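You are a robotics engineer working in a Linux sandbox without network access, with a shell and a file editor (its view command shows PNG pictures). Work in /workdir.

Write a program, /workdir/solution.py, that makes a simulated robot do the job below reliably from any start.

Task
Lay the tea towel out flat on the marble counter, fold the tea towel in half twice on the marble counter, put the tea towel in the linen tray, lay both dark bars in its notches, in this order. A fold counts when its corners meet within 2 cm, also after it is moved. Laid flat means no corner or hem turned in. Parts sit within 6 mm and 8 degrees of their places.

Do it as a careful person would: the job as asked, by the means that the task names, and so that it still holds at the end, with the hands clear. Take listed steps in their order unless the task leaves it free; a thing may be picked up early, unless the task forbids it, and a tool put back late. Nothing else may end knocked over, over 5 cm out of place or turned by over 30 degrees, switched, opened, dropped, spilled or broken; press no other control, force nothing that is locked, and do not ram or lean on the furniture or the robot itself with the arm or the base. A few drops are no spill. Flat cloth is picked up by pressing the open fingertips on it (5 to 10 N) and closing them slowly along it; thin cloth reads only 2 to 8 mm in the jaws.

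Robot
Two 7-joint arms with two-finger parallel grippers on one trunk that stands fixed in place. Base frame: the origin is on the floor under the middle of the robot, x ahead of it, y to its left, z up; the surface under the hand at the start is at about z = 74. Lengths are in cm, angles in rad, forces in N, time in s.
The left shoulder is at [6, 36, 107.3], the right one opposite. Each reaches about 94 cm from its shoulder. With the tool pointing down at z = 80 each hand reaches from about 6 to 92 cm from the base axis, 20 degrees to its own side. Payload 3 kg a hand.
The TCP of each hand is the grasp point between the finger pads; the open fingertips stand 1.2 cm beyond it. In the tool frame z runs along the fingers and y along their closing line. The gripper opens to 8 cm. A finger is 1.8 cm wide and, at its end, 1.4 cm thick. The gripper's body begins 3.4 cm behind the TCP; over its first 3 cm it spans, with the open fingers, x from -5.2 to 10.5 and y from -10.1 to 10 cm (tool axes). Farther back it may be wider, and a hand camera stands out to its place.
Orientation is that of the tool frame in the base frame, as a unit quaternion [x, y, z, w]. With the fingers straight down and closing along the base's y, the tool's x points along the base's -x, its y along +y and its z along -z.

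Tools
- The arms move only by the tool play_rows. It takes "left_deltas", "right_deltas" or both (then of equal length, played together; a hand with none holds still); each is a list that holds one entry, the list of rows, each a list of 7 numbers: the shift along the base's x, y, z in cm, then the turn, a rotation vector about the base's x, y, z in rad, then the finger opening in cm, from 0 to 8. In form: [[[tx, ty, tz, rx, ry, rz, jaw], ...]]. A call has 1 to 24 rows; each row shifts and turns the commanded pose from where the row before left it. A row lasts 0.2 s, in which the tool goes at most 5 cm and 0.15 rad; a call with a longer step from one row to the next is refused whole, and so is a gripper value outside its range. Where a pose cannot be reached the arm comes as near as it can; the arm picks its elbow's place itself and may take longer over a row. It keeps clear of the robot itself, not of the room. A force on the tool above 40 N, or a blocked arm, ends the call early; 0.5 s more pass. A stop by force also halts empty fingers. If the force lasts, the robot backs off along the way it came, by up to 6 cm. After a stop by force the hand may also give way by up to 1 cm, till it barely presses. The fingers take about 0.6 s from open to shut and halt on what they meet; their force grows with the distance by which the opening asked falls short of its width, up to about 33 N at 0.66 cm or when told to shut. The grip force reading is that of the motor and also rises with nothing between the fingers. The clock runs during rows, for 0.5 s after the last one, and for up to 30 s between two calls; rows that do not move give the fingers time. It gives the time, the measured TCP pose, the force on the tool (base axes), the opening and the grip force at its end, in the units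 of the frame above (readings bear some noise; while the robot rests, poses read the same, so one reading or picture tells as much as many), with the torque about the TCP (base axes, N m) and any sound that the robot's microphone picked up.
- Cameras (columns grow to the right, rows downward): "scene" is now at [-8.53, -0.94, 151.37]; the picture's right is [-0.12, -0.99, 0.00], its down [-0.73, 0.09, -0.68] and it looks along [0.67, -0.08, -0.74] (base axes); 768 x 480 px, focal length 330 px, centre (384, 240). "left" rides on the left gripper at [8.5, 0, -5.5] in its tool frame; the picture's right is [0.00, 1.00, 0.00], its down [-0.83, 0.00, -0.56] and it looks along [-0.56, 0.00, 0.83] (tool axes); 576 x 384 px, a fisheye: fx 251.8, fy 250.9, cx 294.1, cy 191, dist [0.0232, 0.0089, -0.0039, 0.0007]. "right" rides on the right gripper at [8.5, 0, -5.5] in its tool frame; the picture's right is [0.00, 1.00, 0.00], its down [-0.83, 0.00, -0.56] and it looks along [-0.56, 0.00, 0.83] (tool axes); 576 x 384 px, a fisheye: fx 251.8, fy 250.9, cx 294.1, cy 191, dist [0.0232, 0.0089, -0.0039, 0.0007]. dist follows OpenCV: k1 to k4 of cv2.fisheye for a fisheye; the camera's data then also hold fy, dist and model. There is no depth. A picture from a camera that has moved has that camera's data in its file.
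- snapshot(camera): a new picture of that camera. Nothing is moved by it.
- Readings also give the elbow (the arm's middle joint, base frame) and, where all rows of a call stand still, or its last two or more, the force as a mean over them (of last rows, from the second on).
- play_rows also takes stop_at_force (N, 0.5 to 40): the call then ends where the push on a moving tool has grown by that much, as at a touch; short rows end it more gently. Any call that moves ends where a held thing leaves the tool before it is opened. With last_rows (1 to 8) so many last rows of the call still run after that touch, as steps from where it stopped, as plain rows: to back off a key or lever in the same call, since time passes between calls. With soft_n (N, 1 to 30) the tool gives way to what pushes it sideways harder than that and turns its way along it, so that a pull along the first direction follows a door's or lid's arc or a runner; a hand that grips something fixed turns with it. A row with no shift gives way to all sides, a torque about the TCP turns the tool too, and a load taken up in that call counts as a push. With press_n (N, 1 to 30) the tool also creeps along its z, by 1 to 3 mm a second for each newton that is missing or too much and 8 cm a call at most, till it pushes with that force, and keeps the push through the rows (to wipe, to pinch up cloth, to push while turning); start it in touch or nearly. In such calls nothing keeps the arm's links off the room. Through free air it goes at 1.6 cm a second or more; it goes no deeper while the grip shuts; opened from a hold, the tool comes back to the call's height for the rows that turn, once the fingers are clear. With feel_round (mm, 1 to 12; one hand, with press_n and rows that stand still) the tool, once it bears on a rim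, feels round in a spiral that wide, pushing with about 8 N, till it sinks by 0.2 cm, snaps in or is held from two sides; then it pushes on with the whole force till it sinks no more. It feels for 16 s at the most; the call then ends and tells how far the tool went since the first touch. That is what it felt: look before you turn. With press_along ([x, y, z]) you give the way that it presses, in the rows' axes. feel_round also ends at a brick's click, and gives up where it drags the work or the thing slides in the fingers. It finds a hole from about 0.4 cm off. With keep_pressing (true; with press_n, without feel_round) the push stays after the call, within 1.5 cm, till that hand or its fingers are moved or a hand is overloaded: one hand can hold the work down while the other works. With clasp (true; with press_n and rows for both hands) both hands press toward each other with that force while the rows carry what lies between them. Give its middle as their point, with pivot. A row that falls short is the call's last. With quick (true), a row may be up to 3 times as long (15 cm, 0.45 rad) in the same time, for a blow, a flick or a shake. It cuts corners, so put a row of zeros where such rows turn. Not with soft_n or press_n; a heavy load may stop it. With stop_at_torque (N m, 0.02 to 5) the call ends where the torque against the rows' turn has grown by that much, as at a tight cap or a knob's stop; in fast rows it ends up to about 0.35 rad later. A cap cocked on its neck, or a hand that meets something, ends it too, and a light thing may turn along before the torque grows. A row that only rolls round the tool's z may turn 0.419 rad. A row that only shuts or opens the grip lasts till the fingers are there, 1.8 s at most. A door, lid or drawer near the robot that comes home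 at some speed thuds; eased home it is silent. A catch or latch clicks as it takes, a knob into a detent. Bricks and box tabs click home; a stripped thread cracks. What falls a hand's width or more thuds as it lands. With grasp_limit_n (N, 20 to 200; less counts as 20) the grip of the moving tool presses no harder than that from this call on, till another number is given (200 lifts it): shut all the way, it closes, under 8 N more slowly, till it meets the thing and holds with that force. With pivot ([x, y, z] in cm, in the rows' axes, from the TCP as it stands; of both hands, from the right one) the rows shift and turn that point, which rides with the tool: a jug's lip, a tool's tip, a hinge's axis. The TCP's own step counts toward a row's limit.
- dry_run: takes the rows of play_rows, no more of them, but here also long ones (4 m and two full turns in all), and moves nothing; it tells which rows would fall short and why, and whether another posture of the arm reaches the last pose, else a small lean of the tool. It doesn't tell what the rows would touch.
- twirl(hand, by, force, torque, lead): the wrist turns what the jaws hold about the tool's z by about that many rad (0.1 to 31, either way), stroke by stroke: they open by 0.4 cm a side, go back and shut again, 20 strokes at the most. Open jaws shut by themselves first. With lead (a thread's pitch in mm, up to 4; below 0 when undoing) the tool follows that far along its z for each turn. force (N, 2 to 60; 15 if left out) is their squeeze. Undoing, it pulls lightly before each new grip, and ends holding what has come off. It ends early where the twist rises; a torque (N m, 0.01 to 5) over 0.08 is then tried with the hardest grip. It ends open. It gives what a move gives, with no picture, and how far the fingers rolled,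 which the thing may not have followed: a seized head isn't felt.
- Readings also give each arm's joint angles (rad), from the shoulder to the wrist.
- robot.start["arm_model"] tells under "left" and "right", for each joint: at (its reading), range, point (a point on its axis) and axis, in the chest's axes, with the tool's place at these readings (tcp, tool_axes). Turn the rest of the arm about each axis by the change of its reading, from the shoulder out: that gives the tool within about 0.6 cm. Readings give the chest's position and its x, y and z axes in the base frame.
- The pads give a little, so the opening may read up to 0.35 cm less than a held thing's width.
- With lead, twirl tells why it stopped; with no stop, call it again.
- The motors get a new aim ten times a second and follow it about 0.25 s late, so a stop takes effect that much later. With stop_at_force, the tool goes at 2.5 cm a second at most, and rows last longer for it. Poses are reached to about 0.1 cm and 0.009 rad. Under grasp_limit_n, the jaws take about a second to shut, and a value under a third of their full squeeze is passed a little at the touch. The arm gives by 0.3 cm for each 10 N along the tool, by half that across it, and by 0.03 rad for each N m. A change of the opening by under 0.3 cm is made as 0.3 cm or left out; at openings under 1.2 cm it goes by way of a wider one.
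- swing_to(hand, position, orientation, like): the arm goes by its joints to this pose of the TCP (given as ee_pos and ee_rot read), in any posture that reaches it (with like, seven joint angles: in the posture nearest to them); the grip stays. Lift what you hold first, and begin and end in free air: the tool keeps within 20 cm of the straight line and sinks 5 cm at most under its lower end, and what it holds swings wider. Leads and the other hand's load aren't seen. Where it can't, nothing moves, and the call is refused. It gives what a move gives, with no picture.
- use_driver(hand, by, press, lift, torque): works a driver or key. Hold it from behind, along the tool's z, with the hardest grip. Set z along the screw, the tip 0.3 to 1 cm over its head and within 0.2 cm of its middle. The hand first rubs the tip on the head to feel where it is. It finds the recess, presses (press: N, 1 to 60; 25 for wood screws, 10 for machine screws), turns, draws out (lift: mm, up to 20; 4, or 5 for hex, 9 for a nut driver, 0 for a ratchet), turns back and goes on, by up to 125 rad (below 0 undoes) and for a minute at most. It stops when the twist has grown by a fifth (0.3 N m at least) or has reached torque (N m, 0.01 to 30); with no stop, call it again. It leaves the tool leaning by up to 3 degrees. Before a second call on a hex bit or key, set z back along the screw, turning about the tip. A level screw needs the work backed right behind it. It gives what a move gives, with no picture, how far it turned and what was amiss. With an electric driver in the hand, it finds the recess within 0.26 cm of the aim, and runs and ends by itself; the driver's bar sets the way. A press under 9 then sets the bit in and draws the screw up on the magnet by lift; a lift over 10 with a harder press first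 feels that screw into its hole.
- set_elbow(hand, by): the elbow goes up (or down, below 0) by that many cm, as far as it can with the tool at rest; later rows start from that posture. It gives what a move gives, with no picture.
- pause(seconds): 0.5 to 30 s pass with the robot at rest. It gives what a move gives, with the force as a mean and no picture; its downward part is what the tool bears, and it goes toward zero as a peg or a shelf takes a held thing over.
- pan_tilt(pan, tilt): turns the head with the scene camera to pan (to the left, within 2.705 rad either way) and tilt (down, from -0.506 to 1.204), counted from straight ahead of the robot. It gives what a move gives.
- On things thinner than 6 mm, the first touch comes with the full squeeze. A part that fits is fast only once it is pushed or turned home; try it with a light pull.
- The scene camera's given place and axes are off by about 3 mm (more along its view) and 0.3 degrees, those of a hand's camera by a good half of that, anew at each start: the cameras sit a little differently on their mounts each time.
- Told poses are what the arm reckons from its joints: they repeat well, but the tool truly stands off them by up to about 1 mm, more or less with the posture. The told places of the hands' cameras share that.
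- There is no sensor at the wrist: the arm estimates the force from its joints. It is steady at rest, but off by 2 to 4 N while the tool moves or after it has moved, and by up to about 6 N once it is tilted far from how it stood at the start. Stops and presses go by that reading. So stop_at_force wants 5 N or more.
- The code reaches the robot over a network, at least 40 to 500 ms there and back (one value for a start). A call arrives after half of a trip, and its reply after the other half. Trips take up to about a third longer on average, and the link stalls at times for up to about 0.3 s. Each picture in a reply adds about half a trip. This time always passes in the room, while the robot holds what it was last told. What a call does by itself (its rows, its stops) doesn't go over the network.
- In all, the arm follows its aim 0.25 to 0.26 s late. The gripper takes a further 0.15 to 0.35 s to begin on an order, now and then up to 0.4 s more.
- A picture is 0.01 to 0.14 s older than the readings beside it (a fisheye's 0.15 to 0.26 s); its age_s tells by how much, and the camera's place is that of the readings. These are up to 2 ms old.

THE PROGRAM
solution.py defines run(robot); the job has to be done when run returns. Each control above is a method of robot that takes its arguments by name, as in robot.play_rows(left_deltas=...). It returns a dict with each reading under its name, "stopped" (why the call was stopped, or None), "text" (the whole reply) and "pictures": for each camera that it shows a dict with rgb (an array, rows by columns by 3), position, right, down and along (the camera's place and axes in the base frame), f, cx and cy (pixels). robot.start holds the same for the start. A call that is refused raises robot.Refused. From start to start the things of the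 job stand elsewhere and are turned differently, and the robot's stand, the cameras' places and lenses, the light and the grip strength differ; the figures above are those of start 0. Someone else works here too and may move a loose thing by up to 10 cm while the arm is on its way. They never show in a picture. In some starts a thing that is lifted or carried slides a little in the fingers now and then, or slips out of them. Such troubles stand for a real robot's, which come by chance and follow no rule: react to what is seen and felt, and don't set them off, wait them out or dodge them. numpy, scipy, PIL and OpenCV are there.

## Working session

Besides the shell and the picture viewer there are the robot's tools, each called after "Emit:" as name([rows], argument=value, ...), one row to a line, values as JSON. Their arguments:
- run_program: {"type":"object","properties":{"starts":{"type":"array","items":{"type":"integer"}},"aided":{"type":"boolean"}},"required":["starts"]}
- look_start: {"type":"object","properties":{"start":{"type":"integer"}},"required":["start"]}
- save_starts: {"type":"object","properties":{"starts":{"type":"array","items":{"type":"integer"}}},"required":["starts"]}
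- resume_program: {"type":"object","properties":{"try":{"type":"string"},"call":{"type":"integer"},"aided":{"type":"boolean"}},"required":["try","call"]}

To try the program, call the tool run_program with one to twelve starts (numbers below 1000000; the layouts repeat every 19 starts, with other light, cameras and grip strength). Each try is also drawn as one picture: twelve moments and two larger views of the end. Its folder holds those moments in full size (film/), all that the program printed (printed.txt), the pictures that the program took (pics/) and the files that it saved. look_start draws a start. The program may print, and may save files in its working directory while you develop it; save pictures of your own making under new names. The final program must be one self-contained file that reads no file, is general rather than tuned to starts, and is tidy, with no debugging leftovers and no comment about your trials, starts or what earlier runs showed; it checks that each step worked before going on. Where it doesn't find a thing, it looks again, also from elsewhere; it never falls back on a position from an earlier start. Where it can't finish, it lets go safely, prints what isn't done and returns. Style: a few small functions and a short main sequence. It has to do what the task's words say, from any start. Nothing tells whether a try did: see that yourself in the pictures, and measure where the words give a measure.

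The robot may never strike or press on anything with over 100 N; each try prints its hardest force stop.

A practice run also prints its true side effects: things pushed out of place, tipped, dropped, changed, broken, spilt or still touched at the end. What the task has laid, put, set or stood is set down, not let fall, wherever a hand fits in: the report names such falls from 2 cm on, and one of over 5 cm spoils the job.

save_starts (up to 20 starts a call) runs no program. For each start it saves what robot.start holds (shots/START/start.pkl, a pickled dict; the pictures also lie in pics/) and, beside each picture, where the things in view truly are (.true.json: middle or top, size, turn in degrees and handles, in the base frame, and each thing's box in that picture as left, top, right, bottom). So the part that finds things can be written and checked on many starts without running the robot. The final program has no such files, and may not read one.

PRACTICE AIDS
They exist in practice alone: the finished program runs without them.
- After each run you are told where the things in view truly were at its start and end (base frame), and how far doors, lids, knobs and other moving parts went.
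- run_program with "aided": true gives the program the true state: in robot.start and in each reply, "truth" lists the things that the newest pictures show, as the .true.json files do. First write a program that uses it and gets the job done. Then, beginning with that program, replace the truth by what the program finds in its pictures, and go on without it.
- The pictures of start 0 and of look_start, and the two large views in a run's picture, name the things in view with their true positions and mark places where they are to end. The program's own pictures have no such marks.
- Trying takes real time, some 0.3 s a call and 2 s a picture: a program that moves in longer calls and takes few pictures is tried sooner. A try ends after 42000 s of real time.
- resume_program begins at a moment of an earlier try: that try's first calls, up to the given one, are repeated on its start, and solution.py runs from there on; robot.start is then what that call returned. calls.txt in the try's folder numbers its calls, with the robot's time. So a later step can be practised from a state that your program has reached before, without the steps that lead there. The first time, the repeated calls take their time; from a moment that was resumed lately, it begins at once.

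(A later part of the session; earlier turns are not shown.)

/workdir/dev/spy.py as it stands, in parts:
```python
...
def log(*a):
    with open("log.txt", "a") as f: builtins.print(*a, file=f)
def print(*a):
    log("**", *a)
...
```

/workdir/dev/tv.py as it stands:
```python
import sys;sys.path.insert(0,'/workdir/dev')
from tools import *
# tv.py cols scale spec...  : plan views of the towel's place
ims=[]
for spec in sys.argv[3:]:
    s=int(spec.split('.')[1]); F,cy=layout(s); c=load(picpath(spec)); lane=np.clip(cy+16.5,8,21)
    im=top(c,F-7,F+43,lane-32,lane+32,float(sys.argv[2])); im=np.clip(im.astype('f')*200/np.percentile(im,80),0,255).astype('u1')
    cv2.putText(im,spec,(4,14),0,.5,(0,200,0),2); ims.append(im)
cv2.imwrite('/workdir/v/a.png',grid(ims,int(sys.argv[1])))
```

Emit:
run_program(starts=[192,193,194,195,196,197,198,199,200,201,202,203], aided=true)

```text
start 192: the program ran to its end; ended at 207 s after 99 calls; force stops 0; side effects: none; picture: runs/063_start192/film.png
truly, at the start (base frame, cm): tea towel middle [63.0, 27.7, 75.9], its own corners [[47.1, 24.6, 74.1], [60.1, 20.2, 74.1], [71.7, 35.6, 74.1], [67.3, 35.7, 74.7]], 21% lying open; marble counter top [70.0, -4.0, 74.0], turned 90.0 degrees; linen tray top [68.5, -42.0, 74.8], turned -90.0 degrees; dark bar middle [45.6, -32.1, 74.8], turned -95.0 degrees; dark bar middle [50.4, -37.3, 74.8], turned -91.0 degrees; mailer leaflet middle [86.4, -1.4, 88.7], turned -93.0 degrees; wing nut middle [50.0, 52.5, 75.2], turned -120.0 degrees; linen tray middle [68.5, -42.0, 76.3], turned -90.0 degrees; pusher block middle [69.0, 52.5, 75.8], turned -90.0 degrees; thick washer middle [61.5, 53.5, 74.4], turned -90.0 degrees
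truly, at the end (base frame, cm): tea towel middle [48.1, 1.7, 74.2], its own corners [[38.5, 10.3, 73.8], [37.7, 9.3, 73.3], [38.8, 9.9, 71.5], [38.0, 10.2, 74.4]], 25% lying open; marble counter top [70.0, -4.0, 74.0], turned 90.0 degrees; linen tray top [68.5, -42.0, 74.8], turned -90.0 degrees; dark bar middle [45.6, -32.1, 74.8], turned -95.0 degrees; dark bar middle [50.4, -37.3, 74.8], turned -91.0 degrees; wing nut middle [50.0, 52.5, 75.2], turned -120.0 degrees; thick washer middle [61.5, 53.5, 74.4], turned -90.0 degrees; linen tray middle [68.5, -42.0, 76.3], turned -90.0 degrees; wing nut middle [54.5, 59.5, 75.2], turned -70.0 degrees; pusher block middle [69.0, 52.5, 75.8], turned -90.0 degrees; thick washer middle [62.5, 60.0, 74.4], turned -90.0 degrees; follower disc middle [73.0, 60.0, 75.8], turned -90.0 degrees
truly, parts that move: blue mailer left front ear turns from 90 (shut) to 0 (open) degrees: -0 at the start, -0 to -0 on the way, -0 at the end; blue mailer front wall turns from 90 (shut) to 0 (open) degrees: 0 at the start, 0 to 0 on the way, 0 at the end; blue mailer right front ear turns from 90 (shut) to 0 (open) degrees: -0 at the start, -0 to -0 on the way, -0 at the end; blue mailer right outer wall turns from 90 (shut) to 0 (open) degrees: -0 at the start, -0 to -0 on the way, -0 at the end; blue mailer right inner wall turns from 90 (shut) to 0 (open) degrees: -0 at the start, -0 to -0 on the way, -0 at the end

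start 193: the program ran to its end; ended at 222 s after 100 calls; force stops 0; side effects: none; picture: runs/063_start193/film.png
truly, at the start (base frame, cm): tea towel middle [62.3, 28.4, 76.2], its own corners [[47.6, 22.0, 74.1], [62.6, 21.6, 74.1], [68.8, 38.5, 74.1], [63.6, 25.5, 79.7]], 22% lying open; marble counter top [69.9, -9.0, 74.0], turned 90.0 degrees; linen tray top [68.5, -47.0, 74.8], turned -90.0 degrees; dark bar middle [43.6, -43.6, 74.8], turned -92.0 degrees; dark bar middle [49.4, -45.6, 74.8], turned -79.0 degrees; linen tray middle [68.5, -47.0, 76.3], turned -90.0 degrees; mailer leaflet middle [87.4, -3.2, 88.7], turned -86.0 degrees
truly, at the end (base frame, cm): tea towel middle [48.1, -2.4, 74.4], its own corners [[43.6, 4.3, 74.4], [38.0, 5.9, 72.1], [38.6, 5.8, 71.6], [45.3, 2.8, 74.5]], 24% lying open; marble counter top [69.9, -9.0, 74.0], turned 90.0 degrees; linen tray top [68.5, -47.0, 74.8], turned -90.0 degrees; dark bar middle [43.6, -43.6, 74.8], turned -92.0 degrees; dark bar middle [49.4, -45.6, 74.8], turned -79.0 degrees; wing nut middle [50.0, 47.5, 75.2], turned -120.0 degrees; thick washer middle [61.5, 48.5, 74.4], turned -90.0 degrees; wing nut middle [54.5, 54.5, 75.2], turned -70.0 degrees; linen tray middle [68.5, -47.0, 76.3], turned -90.0 degrees; pusher block middle [69.0, 47.5, 75.8], turned -90.0 degrees; thick washer middle [62.5, 55.0, 74.4], turned -90.0 degrees; follower disc middle [73.0, 55.0, 75.8], turned -90.0 degrees

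start 194: the program ran to its end; ended at 226 s after 92 calls; force stops 0; side effects: none; picture: runs/063_start194/film.png
truly, at the start (base frame, cm): tea towel middle [65.4, 37.1, 75.9], its own corners [[49.2, 35.3, 74.1], [64.2, 30.4, 74.1], [74.0, 45.8, 74.1], [70.2, 41.0, 75.1]], 23% lying open; marble counter top [70.0, -4.0, 74.0], turned 90.0 degrees; linen tray top [68.5, -42.0, 74.8], turned -90.0 degrees; dark bar middle [46.2, -42.7, 74.8], turned -90.0 degrees; dark bar middle [51.3, -41.4, 74.8], turned -88.0 degrees; mailer leaflet middle [87.5, -2.2, 88.7], turned -99.0 degrees; linen tray middle [68.5, -42.0, 76.3], turned -90.0 degrees
truly, at the end (base frame, cm): tea towel middle [48.3, 2.6, 74.2], its own corners [[37.3, 11.1, 73.6], [38.2, 10.8, 72.9], [38.2, 10.9, 72.3], [37.9, 11.1, 74.5]], 26% lying open; marble counter top [70.0, -4.0, 74.0], turned 90.0 degrees; linen tray top [68.5, -42.0, 74.8], turned -90.0 degrees; dark bar middle [46.2, -42.7, 74.8], turned -90.0 degrees; dark bar middle [51.3, -41.4, 74.8], turned -88.0 degrees; wing nut middle [50.0, 52.5, 75.2], turned -120.0 degrees; thick washer middle [61.5, 53.5, 74.4], turned -90.0 degrees; linen tray middle [68.5, -42.0, 76.3], turned -90.0 degrees; wing nut middle [54.5, 59.5, 75.2], turned -70.0 degrees; pusher block middle [69.0, 52.5, 75.8], turned -90.0 degrees; thick washer middle [62.5, 60.0, 74.4], turned -90.0 degrees; follower disc middle [73.0, 60.0, 75.8], turned -90.0 degrees
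truly, parts that move: blue mailer left front ear turns from 90 (shut) to 0 (open) degrees: -0 at the start, -0 to -0 on the way, -0 at the end; blue mailer front wall turns from 90 (shut) to 0 (open) degrees: 0 at the start, 0 to 0 on the way, 0 at the end; blue mailer right front ear turns from 90 (shut) to 0 (open) degrees: -0 at the start, -0 to -0 on the way, -0 at the end

start 195: the program ran to its end; ended at 255 s after 113 calls; force stops 0; side effects: none; picture: runs/063_start195/film.png
truly, at the start (base frame, cm): tea towel middle [70.6, 23.6, 76.0], its own corners [[55.2, 24.0, 74.1], [67.8, 17.2, 74.1], [82.7, 29.5, 74.1], [75.1, 29.5, 75.4]], 21% lying open; marble counter top [75.0, -9.0, 74.0], turned 90.0 degrees; linen tray top [73.5, -47.0, 74.8], turned -90.0 degrees; dark bar middle [50.3, -46.6, 74.8], turned -90.0 degrees; dark bar middle [55.4, -50.1, 74.8], turned 94.0 degrees; mailer leaflet middle [93.9, 4.0, 88.7], turned -86.0 degrees; linen tray middle [73.5, -47.0, 76.3], turned -90.0 degrees; wing nut middle [55.0, 47.5, 75.2], turned -120.0 degrees; pusher block middle [74.0, 47.5, 75.8], turned -90.0 degrees; thick washer middle [66.5, 48.5, 74.4], turned -90.0 degrees
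truly, at the end (base frame, cm): tea towel middle [53.1, -3.1, 74.2], its own corners [[43.4, 5.8, 72.8], [42.2, 3.8, 73.2], [42.8, 4.4, 71.7], [43.1, 6.1, 74.3]], 26% lying open; marble counter top [75.0, -9.0, 74.0], turned 90.0 degrees; linen tray top [73.5, -47.0, 74.8], turned -90.0 degrees; dark bar middle [50.3, -46.6, 74.8], turned -90.0 degrees; dark bar middle [55.4, -50.1, 74.8], turned 94.0 degrees; wing nut middle [55.0, 47.5, 75.2], turned -120.0 degrees; thick washer middle [66.5, 48.5, 74.4], turned -90.0 degrees; wing nut middle [59.5, 54.5, 75.2], turned -70.0 degrees; linen tray middle [73.5, -47.0, 76.3], turned -90.0 degrees; pusher block middle [74.0, 47.5, 75.8], turned -90.0 degrees; thick washer middle [67.5, 55.0, 74.4], turned -90.0 degrees; follower disc middle [78.0, 55.0, 75.8], turned -90.0 degrees
truly, parts that move: blue mailer left front ear turns from 90 (shut) to 0 (open) degrees: -0 at the start, -0 to -0 on the way, -0 at the end; blue mailer left outer wall turns from 90 (shut) to 0 (open) degrees: -0 at the start, -0 to -0 on the way, -0 at the end; blue mailer front wall turns from 90 (shut) to 0 (open) degrees: -0 at the start, -0 to -0 on the way, -0 at the end; blue mailer right front ear turns from 90 (shut) to 0 (open) degrees: -0 at the start, -0 to -0 on the way, -0 at the end; blue mailer right outer wall turns from 90 (shut) to 0 (open) degrees: -0 at the start, -0 to -0 on the way, -0 at the end; blue mailer right wall top turns from 90 (shut) to 0 (open) degrees: -0 at the start, -0 to -0 on the way, -0 at the end; blue mailer right inner wall turns from 90 (shut) to 0 (open) degrees: -0 at the start, -0 to -0 on the way, -0 at the end

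start 196: the program ran to its end; ended at 219 s after 106 calls; force stops 0; side effects: none; picture: runs/063_start196/film.png
truly, at the start (base frame, cm): tea towel middle [59.9, 17.5, 75.9], its own corners [[44.7, 15.0, 74.1], [59.5, 10.9, 74.2], [68.0, 27.4, 74.1], [58.7, 15.3, 80.3]], 20% lying open; marble counter top [70.0, -14.0, 74.0], turned 90.0 degrees; linen tray top [68.5, -52.0, 74.8], turned -90.0 degrees; dark bar middle [44.4, -49.2, 74.8], turned -87.0 degrees; dark bar middle [49.7, -51.8, 74.8], turned -95.0 degrees; mailer leaflet middle [86.4, -7.9, 88.7], turned -98.0 degrees; linen tray middle [68.5, -52.0, 76.3], turned -90.0 degrees
truly, at the end (base frame, cm): tea towel middle [48.1, -2.8, 74.1], its own corners [[37.5, 5.4, 72.4], [38.2, 5.7, 72.1], [39.2, 5.6, 71.6], [38.0, 5.5, 73.6]], 25% lying open; marble counter top [70.0, -14.0, 74.0], turned 90.0 degrees; linen tray top [68.5, -52.0, 74.8], turned -90.0 degrees; dark bar middle [44.4, -49.2, 74.8], turned -87.0 degrees; dark bar middle [49.7, -51.8, 74.8], turned -95.0 degrees; wing nut middle [50.0, 42.5, 75.2], turned -120.0 degrees; thick washer middle [61.5, 43.5, 74.4], turned -90.0 degrees; wing nut middle [54.5, 49.5, 75.2], turned -70.0 degrees; pusher block middle [69.0, 42.5, 75.8], turned -90.0 degrees; thick washer middle [62.5, 50.0, 74.4], turned -90.0 degrees; linen tray middle [68.5, -52.0, 76.3], turned -90.0 degrees; follower disc middle [73.0, 50.0, 75.8], turned -90.0 degrees; press bar middle [48.5, 65.0, 74.9], turned -88.0 degrees
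truly, parts that move: blue mailer left front ear turns from 90 (shut) to 0 (open) degrees: -0 at the start, -0 to -0 on the way, -0 at the end

start 197: the program ran to its end; ended at 202 s after 96 calls; force stops 0; side effects: none; picture: runs/063_start197/film.png
truly, at the start (base frame, cm): tea towel middle [57.1, 19.9, 76.0], its own corners [[41.4, 24.2, 74.1], [53.5, 14.0, 74.1], [69.8, 21.6, 74.1], [62.9, 31.0, 74.1]], 24% lying open; marble counter top [60.0, -14.0, 74.0], turned 90.0 degrees; linen tray top [58.5, -52.0, 74.8], turned -90.0 degrees; dark bar middle [34.4, -50.7, 74.8], turned -100.0 degrees; dark bar middle [40.2, -51.5, 74.8], turned -90.0 degrees; mailer leaflet middle [78.5, -10.1, 88.7], turned -98.0 degrees; linen tray middle [58.5, -52.0, 76.3], turned -90.0 degrees
truly, at the end (base frame, cm): tea towel middle [37.8, -3.2, 74.1], its own corners [[28.3, 5.4, 72.5], [28.0, 4.7, 71.8], [28.2, 4.6, 71.4], [27.7, 5.1, 73.2]], 24% lying open; marble counter top [60.0, -14.0, 74.0], turned 90.0 degrees; linen tray top [58.5, -52.0, 74.8], turned -90.0 degrees; dark bar middle [34.4, -50.7, 74.8], turned -100.0 degrees; dark bar middle [40.2, -51.5, 74.8], turned -90.0 degrees; wing nut middle [40.0, 42.5, 75.2], turned -120.0 degrees; thick washer middle [51.5, 43.5, 74.4], turned -90.0 degrees; wing nut middle [44.5, 49.5, 75.2], turned -70.0 degrees; pusher block middle [59.0, 42.5, 75.8], turned -90.0 degrees; thick washer middle [52.5, 50.0, 74.4], turned -90.0 degrees; linen tray middle [58.5, -52.0, 76.3], turned -90.0 degrees; follower disc middle [63.0, 50.0, 75.8], turned -90.0 degrees; press bar middle [38.5, 65.0, 74.9], turned -88.0 degrees
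truly, parts that move: blue mailer left front ear turns from 90 (shut) to 0 (open) degrees: -0 at the start, -0 to -0 on the way, -0 at the end; blue mailer front wall turns from 90 (shut) to 0 (open) degrees: 0 at the start, 0 to 0 on the way, 0 at the end

start 198: the program ran to its end; ended at 228 s after 107 calls; force stops 0; side effects: none; picture: runs/063_start198/film.png
truly, at the start (base frame, cm): tea towel middle [64.1, 29.7, 76.4], its own corners [[49.0, 34.8, 74.1], [59.4, 24.3, 74.2], [76.2, 32.4, 74.1], [62.6, 24.4, 78.0]], 20% lying open; marble counter top [70.0, -4.0, 74.0], turned 90.0 degrees; linen tray top [68.5, -42.0, 74.8], turned -90.0 degrees; dark bar middle [44.0, -40.4, 74.8], turned -94.0 degrees; dark bar middle [50.0, -38.5, 74.8], turned -91.0 degrees; mailer leaflet middle [83.2, 5.2, 88.7], turned -91.0 degrees; wing nut middle [50.0, 52.5, 75.2], turned -120.0 degrees; linen tray middle [68.5, -42.0, 76.3], turned -90.0 degrees; thick washer middle [61.5, 53.5, 74.4], turned -90.0 degrees; pusher block middle [69.0, 52.5, 75.8], turned -90.0 degrees
truly, at the end (base frame, cm): tea towel middle [48.0, 2.4, 74.2], its own corners [[39.5, 11.1, 74.6], [37.4, 10.7, 72.1], [38.3, 10.4, 71.4], [39.3, 10.9, 74.7]], 25% lying open; marble counter top [70.0, -4.0, 74.0], turned 90.0 degrees; linen tray top [68.5, -42.0, 74.8], turned -90.0 degrees; dark bar middle [44.0, -40.4, 74.8], turned -94.0 degrees; dark bar middle [50.0, -38.5, 74.8], turned -91.0 degrees; wing nut middle [50.0, 52.5, 75.2], turned -120.0 degrees; thick washer middle [61.5, 53.5, 74.4], turned -90.0 degrees; wing nut middle [54.5, 59.5, 75.2], turned -70.0 degrees; linen tray middle [68.5, -42.0, 76.3], turned -90.0 degrees; pusher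 block middle [69.0, 52.5, 75.8], turned -90.0 degrees; thick washer middle [62.5, 60.0, 74.4], turned -90.0 degrees; follower disc middle [73.0, 60.0, 75.8], turned -90.0 degrees
truly, parts that move: blue mailer left inner wall turns from 90 (shut) to 0 (open) degrees: -0 at the start, -0 to -0 on the way, -0 at the end; blue mailer left outer wall turns from 90 (shut) to 0 (open) degrees: -0 at the start, -0 to -0 on the way, -0 at the end; blue mailer left front ear turns from 90 (shut) to 0 (open) degrees: -0 at the start, -0 to -0 on the way, -0 at the end; blue mailer front wall turns from 90 (shut) to 0 (open) degrees: 0 at the start, 0 to 0 on the way, 0 at the end

start 199: the program ran to its end; ended at 244 s after 118 calls; force stops 0; side effects: none; picture: runs/063_start199/film.png
truly, at the start (base frame, cm): tea towel middle [51.8, 35.2, 76.2], its own corners [[35.4, 32.4, 74.1], [49.0, 28.6, 74.1], [62.5, 42.7, 74.1], [57.3, 38.6, 77.5]], 21% lying open; marble counter top [64.9, 1.0, 74.0], turned 90.0 degrees; linen tray top [63.5, -37.0, 74.8], turned -90.0 degrees; dark bar middle [39.1, -29.6, 74.8], turned -92.0 degrees; dark bar middle [45.3, -44.2, 74.8], turned -96.0 degrees; mailer leaflet middle [77.1, 3.1, 88.7], turned -77.0 degrees; linen tray middle [63.5, -37.0, 76.3], turned -90.0 degrees; wing nut middle [45.0, 57.5, 75.2], turned -120.0 degrees; pusher block middle [64.0, 57.5, 75.8], turned -90.0 degrees
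truly, at the end (base frame, cm): tea towel middle [42.7, 6.1, 74.2], its own corners [[31.9, 13.0, 73.4], [32.5, 12.9, 72.5], [33.8, 15.8, 71.3], [35.0, 16.1, 74.5]], 26% lying open; marble counter top [64.9, 1.0, 74.0], turned 90.0 degrees; linen tray top [63.5, -37.0, 74.8], turned -90.0 degrees; dark bar middle [39.1, -29.6, 74.8], turned -92.0 degrees; dark bar middle [45.3, -44.2, 74.8], turned -96.0 degrees; wing nut middle [45.0, 57.5, 75.2], turned -120.0 degrees; thick washer middle [56.5, 58.5, 74.4], turned -90.0 degrees; linen tray middle [63.5, -37.0, 76.3], turned -90.0 degrees; wing nut middle [49.5, 64.5, 75.2], turned -70.0 degrees; pusher block middle [64.0, 57.5, 75.8], turned -90.0 degrees; thick washer middle [57.5, 65.0, 74.4], turned -90.0 degrees; follower disc middle [68.0, 65.0, 75.8], turned -90.0 degrees
truly, parts that move: blue mailer front wall turns from 90 (shut) to 0 (open) degrees: 0 at the start, 0 to 0 on the way, 0 at the end; blue mailer right front ear turns from 90 (shut) to 0 (open) degrees: -0 at the start, -0 to -0 on the way, -0 at the end; blue mailer right outer wall turns from 90 (shut) to 0 (open) degrees: -0 at the start, -0 to -0 on the way, -0 at the end; blue mailer right wall top turns from 90 (shut) to 0 (open) degrees: -0 at the start, -0 to -0 on the way, -0 at the end; blue mailer right inner wall turns from 90 (shut) to 0 (open) degrees: -0 at the start, -0 to -0 on the way, -0 at the end

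start 200: the program ran to its end; ended at 268 s after 112 calls; force stops 0; side effects: none; picture: runs/063_start200/film.png
truly, at the start (base frame, cm): tea towel middle [63.5, 40.9, 75.9], its own corners [[47.8, 39.8, 74.1], [59.5, 34.5, 74.1], [73.6, 47.8, 74.1], [64.0, 48.0, 74.3]], 23% lying open; marble counter top [74.9, 1.0, 74.0], turned 90.0 degrees; linen tray top [73.5, -37.0, 74.8], turned -90.0 degrees; dark bar middle [47.9, -31.1, 74.8], turned -93.0 degrees; dark bar middle [55.3, -25.4, 74.8], turned 82.0 degrees; linen tray middle [73.5, -37.0, 76.3], turned -90.0 degrees; wing nut middle [55.0, 57.5, 75.2], turned -120.0 degrees
truly, at the end (base frame, cm): tea towel middle [53.0, 7.7, 74.4], its own corners [[49.3, 13.3, 74.5], [42.5, 16.1, 72.8], [44.0, 16.2, 71.8], [47.5, 15.9, 74.9]], 24% lying open; marble counter top [74.9, 1.0, 74.0], turned 90.0 degrees; linen tray top [73.5, -37.0, 74.8], turned -90.0 degrees; dark bar middle [47.9, -31.1, 74.8], turned -93.0 degrees; dark bar middle [55.3, -25.4, 74.8], turned 82.0 degrees; wing nut middle [55.0, 57.5, 75.2], turned -120.0 degrees; thick washer middle [66.5, 58.5, 74.4], turned -90.0 degrees; wing nut middle [59.5, 64.5, 75.2], turned -70.0 degrees; linen tray middle [73.5, -37.0, 76.3], turned -90.0 degrees; pusher block middle [74.0, 57.5, 75.8], turned -90.0 degrees; thick washer middle [67.5, 65.0, 74.4], turned -90.0 degrees; follower disc middle [78.0, 65.0, 75.8], turned -90.0 degrees
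truly, parts that move: blue mailer front wall turns from 90 (shut) to 0 (open) degrees: 0 at the start, 0 to 0 on the way, 0 at the end; blue mailer right front ear turns from 90 (shut) to 0 (open) degrees: -0 at the start, -0 to -0 on the way, -0 at the end; blue mailer right outer wall turns from 90 (shut) to 0 (open) degrees: -0 at the start, -0 to -0 on the way, -0 at the end; blue mailer right inner wall turns from 90 (shut) to 0 (open) degrees: -0 at the start, -0 to -0 on the way, -0 at the end

start 201: the program ran to its end; ended at 201 s after 100 calls; force stops 0; side effects: none; picture: runs/063_start201/film.png
truly, at the start (base frame, cm): tea towel middle [64.5, 23.9, 76.0], its own corners [[48.5, 22.6, 74.1], [63.2, 17.3, 74.1], [74.0, 31.6, 74.1], [65.2, 24.5, 80.3]], 22% lying open; marble counter top [70.0, -14.0, 74.0], turned 90.0 degrees; linen tray top [68.5, -52.0, 74.8], turned -90.0 degrees; dark bar middle [44.5, -38.0, 74.8], turned 82.0 degrees; dark bar middle [49.6, -50.7, 74.8], turned -90.0 degrees; wing nut middle [50.0, 42.5, 75.2], turned -120.0 degrees; linen tray middle [68.5, -52.0, 76.3], turned -90.0 degrees
truly, at the end (base frame, cm): tea towel middle [47.9, -2.7, 74.1], its own corners [[37.8, 5.2, 73.0], [38.6, 5.4, 71.9], [38.9, 5.6, 71.4], [37.6, 5.6, 73.3]], 24% lying open; marble counter top [70.0, -14.0, 74.0], turned 90.0 degrees; linen tray top [68.5, -52.0, 74.8], turned -90.0 degrees; dark bar middle [44.5, -38.0, 74.8], turned 82.0 degrees; dark bar middle [49.6, -50.7, 74.8], turned -90.0 degrees; wing nut middle [50.0, 42.5, 75.2], turned -120.0 degrees; thick washer middle [61.5, 43.5, 74.4], turned -90.0 degrees; wing nut middle [54.5, 49.5, 75.2], turned -70.0 degrees; pusher block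 middle [69.0, 42.5, 75.8], turned -90.0 degrees; thick washer middle [62.5, 50.0, 74.4], turned -90.0 degrees; linen tray middle [68.5, -52.0, 76.3], turned -90.0 degrees; follower disc middle [73.0, 50.0, 75.8], turned -90.0 degrees; press bar middle [48.5, 65.0, 74.9], turned -88.0 degrees
truly, parts that move: blue mailer left front ear turns from 90 (shut) to 0 (open) degrees: -0 at the start, -0 to -0 on the way, -0 at the end; blue mailer front wall turns from 90 (shut) to 0 (open) degrees: 0 at the start, 0 to 0 on the way, 0 at the end; blue mailer right front ear turns from 90 (shut) to 0 (open) degrees: -0 at the start, -0 to -0 on the way, -0 at the end; blue mailer right outer wall turns from 90 (shut) to 0 (open) degrees: -0 at the start, -0 to -0 on the way, -0 at the end; blue mailer right inner wall turns from 90 (shut) to 0 (open) degrees: -0 at the start, -0 to -0 on the way, -0 at the end

start 202: the program ran to its end; ended at 235 s after 97 calls; force stops 0; side effects: none; picture: runs/063_start202/film.png
truly, at the start (base frame, cm): tea towel middle [59.9, 36.0, 76.1], its own corners [[44.1, 34.7, 74.1], [58.9, 29.5, 74.1], [69.5, 43.6, 74.1], [64.8, 41.6, 75.9]], 23% lying open; marble counter top [69.9, 1.0, 74.0], turned 90.0 degrees; linen tray top [68.5, -37.0, 74.8], turned -90.0 degrees; dark bar middle [44.8, -37.5, 74.8], turned -93.0 degrees; dark bar middle [51.1, -37.2, 74.8], turned -95.0 degrees; linen tray middle [68.5, -37.0, 76.3], turned -90.0 degrees; mailer leaflet middle [89.1, 0.4, 88.7], turned -80.0 degrees; grounds drawer middle [51.4, -62.8, 76.3], turned -90.0 degrees
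truly, at the end (base frame, cm): tea towel middle [48.1, 7.1, 74.2], its own corners [[38.0, 15.4, 72.7], [38.2, 14.4, 71.6], [38.7, 14.7, 71.3], [37.8, 15.5, 74.3]], 26% lying open; marble counter top [69.9, 1.0, 74.0], turned 90.0 degrees; linen tray top [68.5, -37.0, 74.8], turned -90.0 degrees; dark bar middle [44.8, -37.5, 74.8], turned -93.0 degrees; dark bar middle [51.1, -37.2, 74.8], turned -95.0 degrees; wing nut middle [50.0, 57.5, 75.2], turned -120.0 degrees; thick washer middle [61.5, 58.5, 74.4], turned -90.0 degrees; linen tray middle [68.5, -37.0, 76.3], turned -90.0 degrees; wing nut middle [54.5, 64.5, 75.2], turned -70.0 degrees; pusher block middle [69.0, 57.5, 75.8], turned -90.0 degrees; thick washer middle [62.5, 65.0, 74.4], turned -90.0 degrees; follower disc middle [73.0, 65.0, 75.8], turned -90.0 degrees
truly, parts that move: blue mailer front wall turns from 90 (shut) to 0 (open) degrees: 0 at the start, 0 to 0 on the way, 0 at the end; blue mailer right front ear turns from 90 (shut) to 0 (open) degrees: -0 at the start, -0 to -0 on the way, -0 at the end

start 203: the program ran to its end; ended at 199 s after 94 calls; force stops 0; side effects: none; picture: runs/063_start203/film.png
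truly, at the start (base frame, cm): tea towel middle [67.9, 36.0, 76.0], its own corners [[52.7, 33.6, 74.1], [67.1, 29.3, 74.1], [78.0, 43.3, 74.1], [72.1, 41.9, 76.0]], 21% lying open; marble counter top [79.9, 1.0, 74.0], turned 90.0 degrees; linen tray top [78.5, -37.0, 74.8], turned -90.0 degrees; dark bar middle [55.4, -30.2, 74.8], turned -90.0 degrees; dark bar middle [60.0, -37.9, 74.8], turned -91.0 degrees; wing nut middle [60.0, 57.5, 75.2], turned -120.0 degrees
truly, at the end (base frame, cm): tea towel middle [58.2, 7.0, 74.2], its own corners [[47.3, 15.2, 73.7], [48.2, 15.3, 71.9], [48.3, 15.3, 71.7], [47.9, 15.2, 74.3]], 24% lying open; marble counter top [79.9, 1.0, 74.0], turned 90.0 degrees; linen tray top [78.5, -37.0, 74.8], turned -90.0 degrees; dark bar middle [55.4, -30.2, 74.8], turned -90.0 degrees; dark bar middle [60.0, -37.9, 74.8], turned -91.0 degrees; wing nut middle [60.0, 57.5, 75.2], turned -120.0 degrees; thick washer middle [71.5, 58.5, 74.4], turned -90.0 degrees; linen tray middle [78.5, -37.0, 76.3], turned -90.0 degrees; wing nut middle [64.5, 64.5, 75.2], turned -70.0 degrees; pusher block middle [79.0, 57.5, 75.8], turned -90.0 degrees; thick washer middle [72.5, 65.0, 74.4], turned -90.0 degrees; follower disc middle [83.0, 65.0, 75.8], turned -90.0 degrees
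truly, parts that move: blue mailer left front ear turns from 90 (shut) to 0 (open) degrees: -0 at the start, -0 to -0 on the way, -0 at the end; blue mailer front wall turns from 90 (shut) to 0 (open) degrees: 0 at the start, 0 to 0 on the way, 0 at the end
```

```bash
cd /workdir; for d in runs/063_*; do mkdir -p keep/$(basename $d); cp -r $d/pics keep/$(basename $d)/; done; python dev/story.py 63 60 | sed 's/.*LAY//'; tail -22 runs/063_start194/log.txt | cut -c1-260
```

```text
 U0.81@54(0.99) v-1.5>2.4 U0.71@62(1.0) v-0.6>2.0 U0.97@70(0.97) v0.2 F1 75:L0.4R0.41 F2 pack87=2.1 STOW pack94=3.0 {towel is out of shape} {towel is not folded and in the tray, and no bar is laid}
 U0.55@54(0.98) v-1.2>2.6 U0.57@62(0.99) v-0.2>2.4 U0.56@70(0.97) v0.8 F1 75:L0.26R0.49 F2 pack87=9.0 STOW pack95=8.3 {towel is out of shape} {towel is not folded and in the tray, and no bar is laid}
 U0.78@54(0.98) v-1.2>3.4 U1.20@62(0.98) v0.5 F1 67:L0.2R0.25 F2 pack79=2.3 STOW pack87=2.2 {towel is out of shape} {towel is not folded and in the tray, and no bar is laid}
 U1.81@54(0.97) SMOOTH U0.47@67(0.97) v-1.2>2.1 U0.53@75(1.0) v-0.5>1.9 U0.54@83(0.99) v0.2 F1 88:L0.53R0.46 F2 pack100=2.4 STOW pack108=3.1 {towel is out of shape} {towel is not folded and in the tray, and no bar is laid}
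 U0.66@60(0.98) v-1.0>2.4 U0.62@68(0.99) v-0.1>2.3 U0.62@76(0.96) v0.8 F1 81:L0.44R0.51 F2 pack93=1.6 STOW pack101=2.3 {towel is out of shape} {towel is not folded and in the tray, and no bar is laid}
 U0.69@59(0.99) v-0.9>3.1 U0.63@67(0.99) v0.4 F1 72:L0.26R0.53 F2 pack84=1.3 STOW pack91=1.9 {towel is out of shape} {towel is not folded and in the tray, and no bar is laid}
 U0.95@54(0.98) v-0.7>1.6 U1.29@62(1.0) v-0.3>1.7 U1.09@70(1.0) v0.0>2.2 U1.30@78(0.97) v1.0 F1 83:L0.36R0.48 F2 pack95=3.3 STOW pack102=3.5 {towel is out of shape} {towel is not folded and in the tray, and no bar is laid}
 U2.38@68(0.94) SMOOTH U0.92@81(0.95) v-1.3>2.7 U0.81@89(0.96) v0.1 F1 94:L0.23R0.23 F2 pack106=4.4 STOW pack113=4.5 {towel is out of shape} {towel is not folded and in the tray, and no bar is laid}
 U2.19@54(0.96) SMOOTH U0.65@67(0.98) v-0.7>2.9 U0.61@75(1.0) v0.3 F1 80:L0.52R0.28 F2 pack92=7.8 STOW pack100=7.6 pack107=7.5 {towel is out of shape} {towel is not folded and in the tray, and no bar is laid}
 U0.79@54(0.99) v-1.2>2.1 U0.74@62(1.0) v-0.4>1.8 U0.71@70(0.98) v0.2 F1 75:L0.21R0.23 F2 pack87=1.0 STOW pack95=2.3 {towel is out of shape} {towel is not folded and in the tray, and no bar is laid}
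 U0.74@59(0.98) v-1.2>2.6 U0.77@67(0.99) v0.3 F1 72:L0.56R0.45 F2 pack84=2.1 STOW pack92=3.2 {towel is out of shape} {towel is not folded and in the tray, and no bar is laid}
 U0.85@56(0.98) v-1.7>3.9 U0.58@64(0.97) v1.1 F1 69:L0.24R0.2 F2 pack81=2.1 STOW pack89=2.6 {towel is out of shape} {towel is not folded and in the tray, and no bar is laid}
   in_order [[45.3,-9.1],[63.0,-9.7],[63.0,12.3],[45.6,12.9]] sides [17.6,22.0,17.3,22.0]
   fit_pack std 0.031 flaw 0.08
   pack [0.5,-0.1] [-0.5,-0.1]
80 [201] put_in_tray>slide_to_edge>stroke>move L[54.2,1.5,88.0] F[-2,1,1] o7.97 Jl[0.9,0.4,-0.3,2.1,0.2,0.7,1.3]
81 [202] put_in_tray>slide_to_edge>stroke>touch_down>move L[54.2,1.6,80.6] F[-2,1,1] o7.97 Jl[0.9,0.6,-0.2,2.0,0.3,0.6,1.2]
82 [205] put_in_tray>slide_to_edge>stroke>touch_down>feel L[54.2,1.6,76.1] F[-2,-1,1] o7.97 Jl[0.9,0.7,-0.2,2.0,0.3,0.5,1.2]
83 [211] put_in_tray>slide_to_edge>stroke>press L[49.0,1.8,75.6] F[1,-1,8] o7.95 Jl[0.6,0.6,0.1,2.2,-0.1,0.4,-0.0]
      T [[37.8,10.7,75.9],[38.7,10.6,73.9],[38.2,10.9,73.4],[38.8,10.7,76.2]] 0.26 76.2
84 [212] put_in_tray>slide_to_edge>stroke>press L[48.4,1.9,75.6] F[2,-1,7] o7.95 Jl[0.6,0.6,0.1,2.2,-0.1,0.4,-0.0]
      T [[37.3,11.1,73.7],[38.2,10.8,73.0],[38.2,10.9,72.4],[37.9,11.1,74.6]] 0.26 75.9
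85 [214] put_in_tray>slide_to_edge>stroke>rise>move L[48.2,2.0,87.6] F[-2,-1,0] o7.97 Jl[0.5,0.3,0.2,2.2,-0.1,0.6,-0.1]
      T [[37.3,11.1,73.6],[38.2,10.8,72.9],[38.2,10.9,72.3],[37.9,11.1,74.5]] 0.26 75.9
86 [216] put_in_tray>slide_to_edge>see_pack>view>move L[50.3,2.0,98.7] F[-1,-1,-1] o1.55 Jl[0.6,0.1,0.1,2.1,-0.0,0.9,0.7]
87 [0] put_in_tray>slide_to_edge>see_pack>view>see_cloth>look left
   in_order [[41.3,10.8],[41.3,-6.5],[59.7,-6.9],[60.0,10.8]] sides [17.3,18.3,17.7,18.7]
** Starting over with the towel: the towel is out of shape
88 [218] put_down>release>grip>shift L[50.3,2.0,98.7] F[-1,0,-1] o3.95 R[50.8,-31.0,104.0] F[0,1,-1] o4.03 Jl[0.6,0.1,0.1,2.1,-0.0,0.9,0.7] Jr[-0.2,-0.3,0.3,2.4,0.1,1.0,0.0]
89 [220] put_down>release>rise>move L[50.3,2.0,98.7] F[-2,-1,0] o3.95 R[50.8,-31.0,104.0] F[0,1,-1] o4.03 Jl[0.6,0.1,0.1,2.1,-0.0,0.9,0.7] Jr[-0.2,-0.3,0.3,2.4,0.1,1.0,0.0]
90 [223] put_down>move L[50.8,38.9,104.0] F[-1,0,0] o3.95 R[50.7,-31.0,104.0] F[0,0,-1] o4.03 Jl[0.2,-0.3,-0.3,2.4,-0.1,1.0,0.0] Jr[-0.2,-0.3,0.3,2.4,0.1,1.0,0.0]
** Not done: the towel is not folded and in the tray, and no bar is laid
91 [225] release>grip>shift L[50.7,39.0,104.0] F[-1,0,1] o3.95 R[50.7,-31.0,104.0] F[0,0,-1] o4.03 Jl[0.2,-0.3,-0.3,2.4,-0.1,1.0,0.0] Jr[-0.2,-0.3,0.3,2.4,0.1,1.0,0.0]
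92 [226] release>rise>move L[50.7,39.0,104.0] F[-2,0,0] o3.95 R[50.7,-31.0,104.0] F[0,0,-1] o4.03 Jl[0.2,-0.3,-0.3,2.4,-0.1,1.0,0.0] Jr[-0.2,-0.3,0.3,2.4,0.1,1.0,0.0]
```

```bash
cd /workdir; cat > dev/pq.py <<'E'
import sys,re,glob,numpy as np
f=lambda v:'('+','.join(f'{x:+.1f}' for x in v)+')'
for run in sys.argv[1:]:
  for d in sorted(glob.glob(f'runs/{int(run):03d}_start*'),key=lambda s:int(s.split('start')[1])):
    T=None; who=last=''; out=d[9:].replace('start','s'); sk=''; o=''
    for l in open(d+'/log.txt'):
        if l[0].isdigit():
            last,who=who,l.split()[2]; n=l.split()[0]
            if 'fold_again' in who and 'fold_again' not in last:
                i=np.argsort(T[:,1]); A,B=S[:,0].argsort()[:2],S[:,0].argsort()[2:]
                nl,nr=A[np.argsort(-S[A,1])]; fl,fr=B[np.argsort(-S[B,1])]
                out+=f'\n   sk{sk} far-near R{f(T[fr]-T[nr])} L{f(T[fl]-T[nl])} len{T[[nl,fl],1].mean()-T[[nr,fr],1].mean():.1f} {o}'
            if 'fold_once' in who and 'fold_once' not in last: S=T
            if 'fold_once' in who: o=' '.join(re.findall(r' o([\d.]+)',l)) or o
        if l.startswith('      T'): T=np.array(eval(l.split()[1]))
        if l.startswith('   fit_sheet'): sk=l.split()[4]
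        if l.startswith('   fit_pack'):
            D=T[:,None]-T; ref=np.r_[T[[nr,fr],:2].mean(0),74]
            out+=f"\n     {n} {np.linalg.norm(D[...,:2],axis=2).max():.1f}/{np.linalg.norm(D,axis=2).max():.1f} "+' '.join(f(T[k]-ref) for k in (fr,nr,nl,fl))+' '+l.split()[2]
        if l.startswith('   pack'): out+=' '+l[8:].strip()
    print(out)
E
python dev/pq.py 63; python dev/packv.py 4 7 check_folded 63
```

```text
s192
   sk0.18 far-near R(-0.4,-0.9,-1.1) L(+0.3,+0.2,-1.2) len44.8 0.22 0.22
     87 1.5/2.1 (-0.3,-0.3,+0.1) (+0.3,+0.3,+1.2) (-0.6,+1.2,+0.6) (-0.4,+1.1,+1.7) 0.038 [0.2,1.0] [-0.3,-0.1]
s193
   sk0.82 far-near R(+0.0,+0.0,-0.2) L(+0.2,+0.0,-0.8) len45.4 0.26 0.23
     87 9.0/9.0 (-0.1,+0.0,+0.1) (+0.0,+0.0,+0.3) (+1.6,+6.6,+0.4) (+3.2,+8.4,+0.5) 0.083 [3.9,1.7] [-1.5,0.7]
s194
   sk0.52 far-near R(-0.4,-1.0,-0.2) L(+0.3,-0.2,-0.1) len45.1 0.2 0.23
     79 1.0/2.3 (-0.1,-0.3,+0.1) (+0.1,+0.3,+0.2) (-0.0,-0.5,+2.0) (+0.1,+0.5,+2.3) 0.031 [0.5,-0.1] [-0.5,-0.1]
s195
   sk0.21 far-near R(-0.3,-0.8,-0.6) L(-0.1,+0.0,-1.4) len45.0 0.23 0.23
     100 2.3/2.4 (-0.1,-0.2,+0.2) (+0.1,+0.2,+0.9) (-1.8,+0.8,+0.1) (-2.0,+1.2,+0.7) 0.033 [0.1,1.4] [-1.2,-0.6]
s196
   sk0.79 far-near R(-0.1,-0.2,-0.1) L(+0.4,+0.0,-0.1) len45.4 0.23 0.23
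     93 1.3/1.6 (+0.1,+0.0,+0.1) (-0.0,+0.0,+0.2) (+0.3,-0.3,+0.9) (+0.2,+1.0,+1.3) 0.036 [0.2,0.6] [-0.2,-0.3]
s197
   sk0.43 far-near R(-0.1,-0.5,-0.1) L(+0.1,+0.0,-1.1) len45.3 0.26 0.24
     84 1.1/1.3 (+0.0,-0.1,+0.1) (-0.1,+0.2,+0.2) (-0.6,+0.8,+0.1) (-0.4,+0.7,+1.0) 0.035 [0.1,0.3] [0.0,-0.2]
s198
   sk0.98 far-near R(+0.3,-0.1,-0.4) L(+0.4,-0.1,+0.0) len45.4 0.21 0.21
     95 3.2/3.3 (+0.2,-0.0,+0.1) (-0.1,+0.1,+0.5) (-0.3,+3.2,+0.8) (-0.1,+3.1,+1.0) 0.054 [-0.1,3.1] [-0.7,0.6]
s199
   sk0.05 far-near R(-2.9,-0.5,-0.5) L(-3.0,-0.5,-0.1) len45.0 0.23 0.23
     106 4.3/4.4 (-1.5,-0.2,+0.8) (+1.4,+0.2,+1.0) (+1.4,+0.3,+1.8) (-1.7,+3.1,+0.5) 0.055 [-0.1,3.0] [0.2,-0.7]
s200
   sk0.28 far-near R(-0.1,+0.0,-0.4) L(-0.1,+0.0,-0.2) len45.5 0.2 0.28
     92 7.8/7.8 (-0.0,+0.0,+0.1) (+0.1,+0.0,+0.7) (+3.0,+7.2,+0.5) (+0.3,+5.3,+1.1) 0.135 [0.8,1.0] [-1.2,0.1]
s201
   sk0.22 far-near R(-0.1,-0.5,-0.2) L(+0.4,-0.1,-0.1) len45.3 0.21 0.23
     87 0.7/1.0 (-0.0,-0.1,+0.1) (+0.1,+0.1,+0.3) (+0.4,+0.5,+0.8) (-0.0,+0.3,+1.0) 0.039 [0.1,0.1] [-0.0,-0.1]
s202
   sk0.29 far-near R(-0.2,-0.3,-0.2) L(+0.1,+0.0,-1.1) len45.4 0.22 0.22
     84 1.7/2.1 (-0.0,+0.0,+0.1) (+0.0,-0.0,+0.2) (-0.6,+0.5,+0.5) (-0.9,+1.4,+1.5) 0.035 [0.2,0.9] [-0.2,0.1]
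s203
   sk1.08 far-near R(-0.1,-0.1,-0.1) L(+0.4,-0.1,+0.0) len45.5 0.24 0.2
     81 1.2/2.1 (+0.0,+0.0,+0.1) (+0.0,+0.0,+0.3) (+0.2,+0.4,+1.8) (+0.2,+1.2,+1.8) 0.033 [0.4,0.7] [-0.3,0.2]
```

View /workdir/v/a.png

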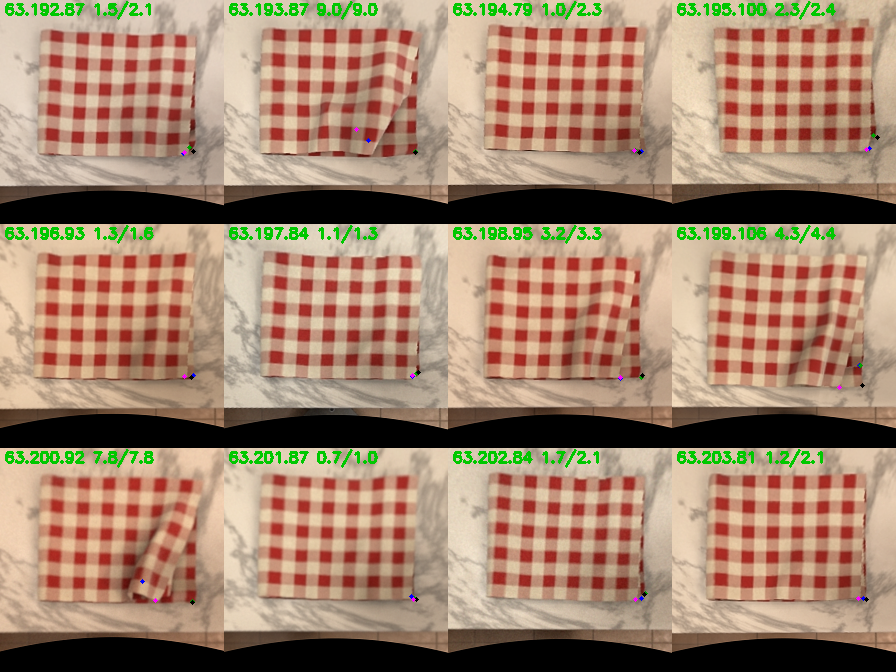

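```bash
cd /workdir; grep -n "fit_sheet\|survey\|in_order" -B0 runs/063_start199/log.txt | cut -c1-240; awk '/^8[89] |^9[0-9] /,/^100 /' runs/063_start199/log.txt | head -32 | sed 's/ J[lr]\[[^]]*\]//g' | cut -c1-200; grep -h "in_order" runs/063_*/log.txt | grep -v "sides \[4" | awk '{print $4}' | tr '\n' ' '; python dev/tv.py 2 8 63.199.81 63.199.89
```

```text
1:1 [0] survey>first_sight>look scene
--
5:2 [2] survey>look_with_both>move L[44.3,23.5,107.0] F[0,0,2] o8.02 R[44.4,-20.5,107.0] F[1,0,1] o8.02 Jl[0.2,-0.4,0.1,2.5,0.1,1.1,0.3] Jr[0.2,-0.4,0.1,2.5,0.1,1.1,0.3]
6:3 [3] survey>look_with_both>rest
7:4 [0] survey>look_with_both>look left
8:5 [0] survey>look_with_both>look right
9:6 [6] survey>look_with_both>move L[58.1,27.5,116.1] F[1,1,1] o8.02 R[58.0,-16.5,116.1] F[0,0,1] o8.02 Jl[0.1,-0.1,0.0,2.0,0.0,1.3,0.2] Jr[0.2,-0.0,0.1,1.9,0.0,1.3,0.4]
10:7 [7] survey>look_with_both>rest
11:8 [0] survey>look_with_both>look left
12:9 [0] survey>look_with_both>look right
13:   survey [35.2,51.5,65.6,17.5]
--
17:   in_order [[48.5,42.0],[32.9,28.6],[61.1,27.9],[67.8,44.7]] sides [20.6,28.2,18.2,19.5]
--
112:   in_order [[35.6,39.5],[35.9,-5.7],[68.8,-4.6],[66.0,38.4]] sides [45.2,32.9,43.0,30.4]
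113:   fit_sheet U 2.38 skew -2.15 std 0.057 flaw 0.12 tips [-1.1,-0.1,-0.1,0.7] sides [46.5,35.1,42.6,35.7] quad [[31.4,40.4],[34.2,-6.1],[69.2,-4.4],[67.0,38.2]]
--
131:   in_order [[35.9,39.5],[35.6,-5.3],[69.4,-5.6],[66.9,38.4]] sides [44.8,33.8,44.1,31.0]
132:   fit_sheet U 0.92 skew -1.32 std 0.079 flaw 0.11 tips [-1.0,-1.4,-1.2,0.6] sides [46.8,37.6,44.1,35.5] quad [[31.9,40.6],[31.5,-6.2],[69.1,-5.6],[67.4,38.4]]
--
144:   in_order [[35.6,39.1],[35.7,-6.1],[68.9,-5.5],[66.7,39.1]] sides [45.2,33.3,44.6,31.1]
145:   fit_sheet U 0.81 skew 0.05 std 0.075 flaw 0.10 tips [-1.2,-1.7,-1.2,0.6] sides [47.0,37.9,44.2,36.0] quad [[31.7,40.0],[30.8,-7.0],[68.7,-5.5],[67.7,38.6]]
--
173:   in_order [[38.4,-4.7],[56.6,-4.7],[57.0,16.8],[38.5,17.4]] sides [18.1,21.5,18.5,22.1]
--
185:   in_order [[35.6,16.1],[35.9,-2.6],[53.5,-3.3],[53.9,14.9]] sides [18.7,17.5,18.2,18.3]
88 [180] spread>overview>view>move L[47.3,19.5,107.1] F[1,2,0] o1.48
89 [0] spread>overview>view>see_cloth>look left
   in_order [[35.6,39.1],[35.7,-6.1],[68.9,-5.5],[66.7,39.1]] sides [45.2,33.3,44.6,31.1]
   fit_sheet U 0.81 skew 0.05 std 0.075 flaw 0.10 tips [-1.2,-1.7,-1.2,0.6] sides [47.0,37.9,44.2,36.0] quad [[31.7,40.0],[30.8,-7.0],[68.7,-5.5],[67.7,38.6]]
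   variant 0.1
90 [184] fold_once>move L[50.2,36.9,92.0] F[-1,0,2] o4.79 R[49.7,-3.2,91.9] F[0,-1,0] o4.83
91 [186] fold_once>pinch>touch_down>move L[50.2,36.9,80.5] F[-2,1,1] o4.79 R[49.8,-3.4,80.6] F[0,-1,1] o4.83
92 [189] fold_once>pinch>touch_down>feel L[50.2,36.9,76.3] F[-1,1,2] o4.79 R[49.6,-3.3,76.2] F[0,0,1] o4.83
93 [192] fold_once>pinch>press L[50.2,36.8,75.4] F[-3,0,12] o1.37 R[49.7,-3.2,75.4] F[0,0,10] o1.25
      T [[35.9,39.5,74.1],[35.9,-5.6,74.7],[67.3,-5.7,74.5],[68.0,38.8,74.7]] 0.9 75.6
94 [194] fold_once>pinch>grip>shift L[50.2,36.8,75.4] F[0,2,9] o0.23 R[49.8,-3.2,75.4] F[0,0,10] o0.23
      T [[36.4,39.6,74.1],[35.9,-5.5,74.7],[66.9,-5.8,74.5],[67.5,38.9,74.7]] 0.88 75.5
95 [197] fold_once>move L[31.2,37.6,93.6] F[1,0,1] o0.23 R[31.2,-2.6,93.5] F[1,-1,1] o0.23
      T [[29.3,40.3,78.6],[29.2,-4.6,77.6],[30.1,-5.2,74.9],[29.8,39.6,75.0]] 0.12 93.7
96 [199] fold_once>rest
      T [[30.4,40.4,78.6],[30.4,-4.6,77.5],[31.6,-5.2,74.9],[31.2,39.6,75.1]] 0.09 93.7
97 [202] fold_once>move L[55.7,37.5,77.7] F[0,2,0] o0.23 R[55.6,-2.5,77.6] F[1,0,1] o0.23
      T [[41.2,40.4,74.2],[41.2,-4.6,75.4],[38.3,-5.1,74.9],[38.2,39.9,74.1]] 0.53 77.9
98 [204] fold_again>release>grip>shift R[55.7,-2.5,77.6] F[0,-1,1] o6.0
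      T [[41.2,40.4,74.2],[41.2,-4.6,75.3],[38.3,-5.1,74.9],[38.2,39.9,74.1]] 0.54 77.7
99 [205] fold_again>release>rise>move R[55.7,-2.6,88.0] F[0,0,0] o6.0
100 [208] fold_again>move R[45.2,-26.5,104.0] F[0,-1,1] o6.0
[18.9,28.0,17.5,19.6] [17.2,21.9,17.5,22.3] [17.4,17.7,17.4,18.1] [27.7,17.7,27.1,16.2] [18.3,22.2,17.8,22.2] [17.8,18.1,17.8,18.4] [17.5,23.6,17.1,33.4] [17.6,22.0,17.3,22.0] [17.3,18.3,17.7,18.7] [16.3,26.4,18.1,22.1] [18.3,21.7,17.3,22.3] [18.2,18.2,17.5,18.2] [20.3,27.0,17.9,17.6] [17.9,21.9,17.6,22.5] [17.6,18.4,17.6,18.4] [22.1,18.1,18.2,25.1] [17.5,22.1,17.4,22.7] [17.6,18.4,17.6,18.1] [19.7,23.6,14.7,23.2] [17.6,21.6,17.4,22.3] [17.4,17.5,17.4,18.8] [20.6,28.2,18.2,19.5] [18.1,21.5,18.5,22.1] [18.7,17.5,18.2,18.3] [22.2,28.0,15.7,17.7] [17.9,22.3,17.8,22.5] [17.4,19.0,17.9,19.0] [17.4,18.2,17.8,18.9] [10.6,25.2,17.2,31.6] [17.1,21.6,17.5,22.0] [17.2,18.0,17.2,18.0] [10.8,25.0,18.4,32.0] [17.5,22.0,17.3,22.0] [17.6,18.2,17.3,18.2] [12.7,24.1,16.0,33.9] [17.7,22.0,18.1,22.9] [17.5,18.0,17.9,18.8] 
```

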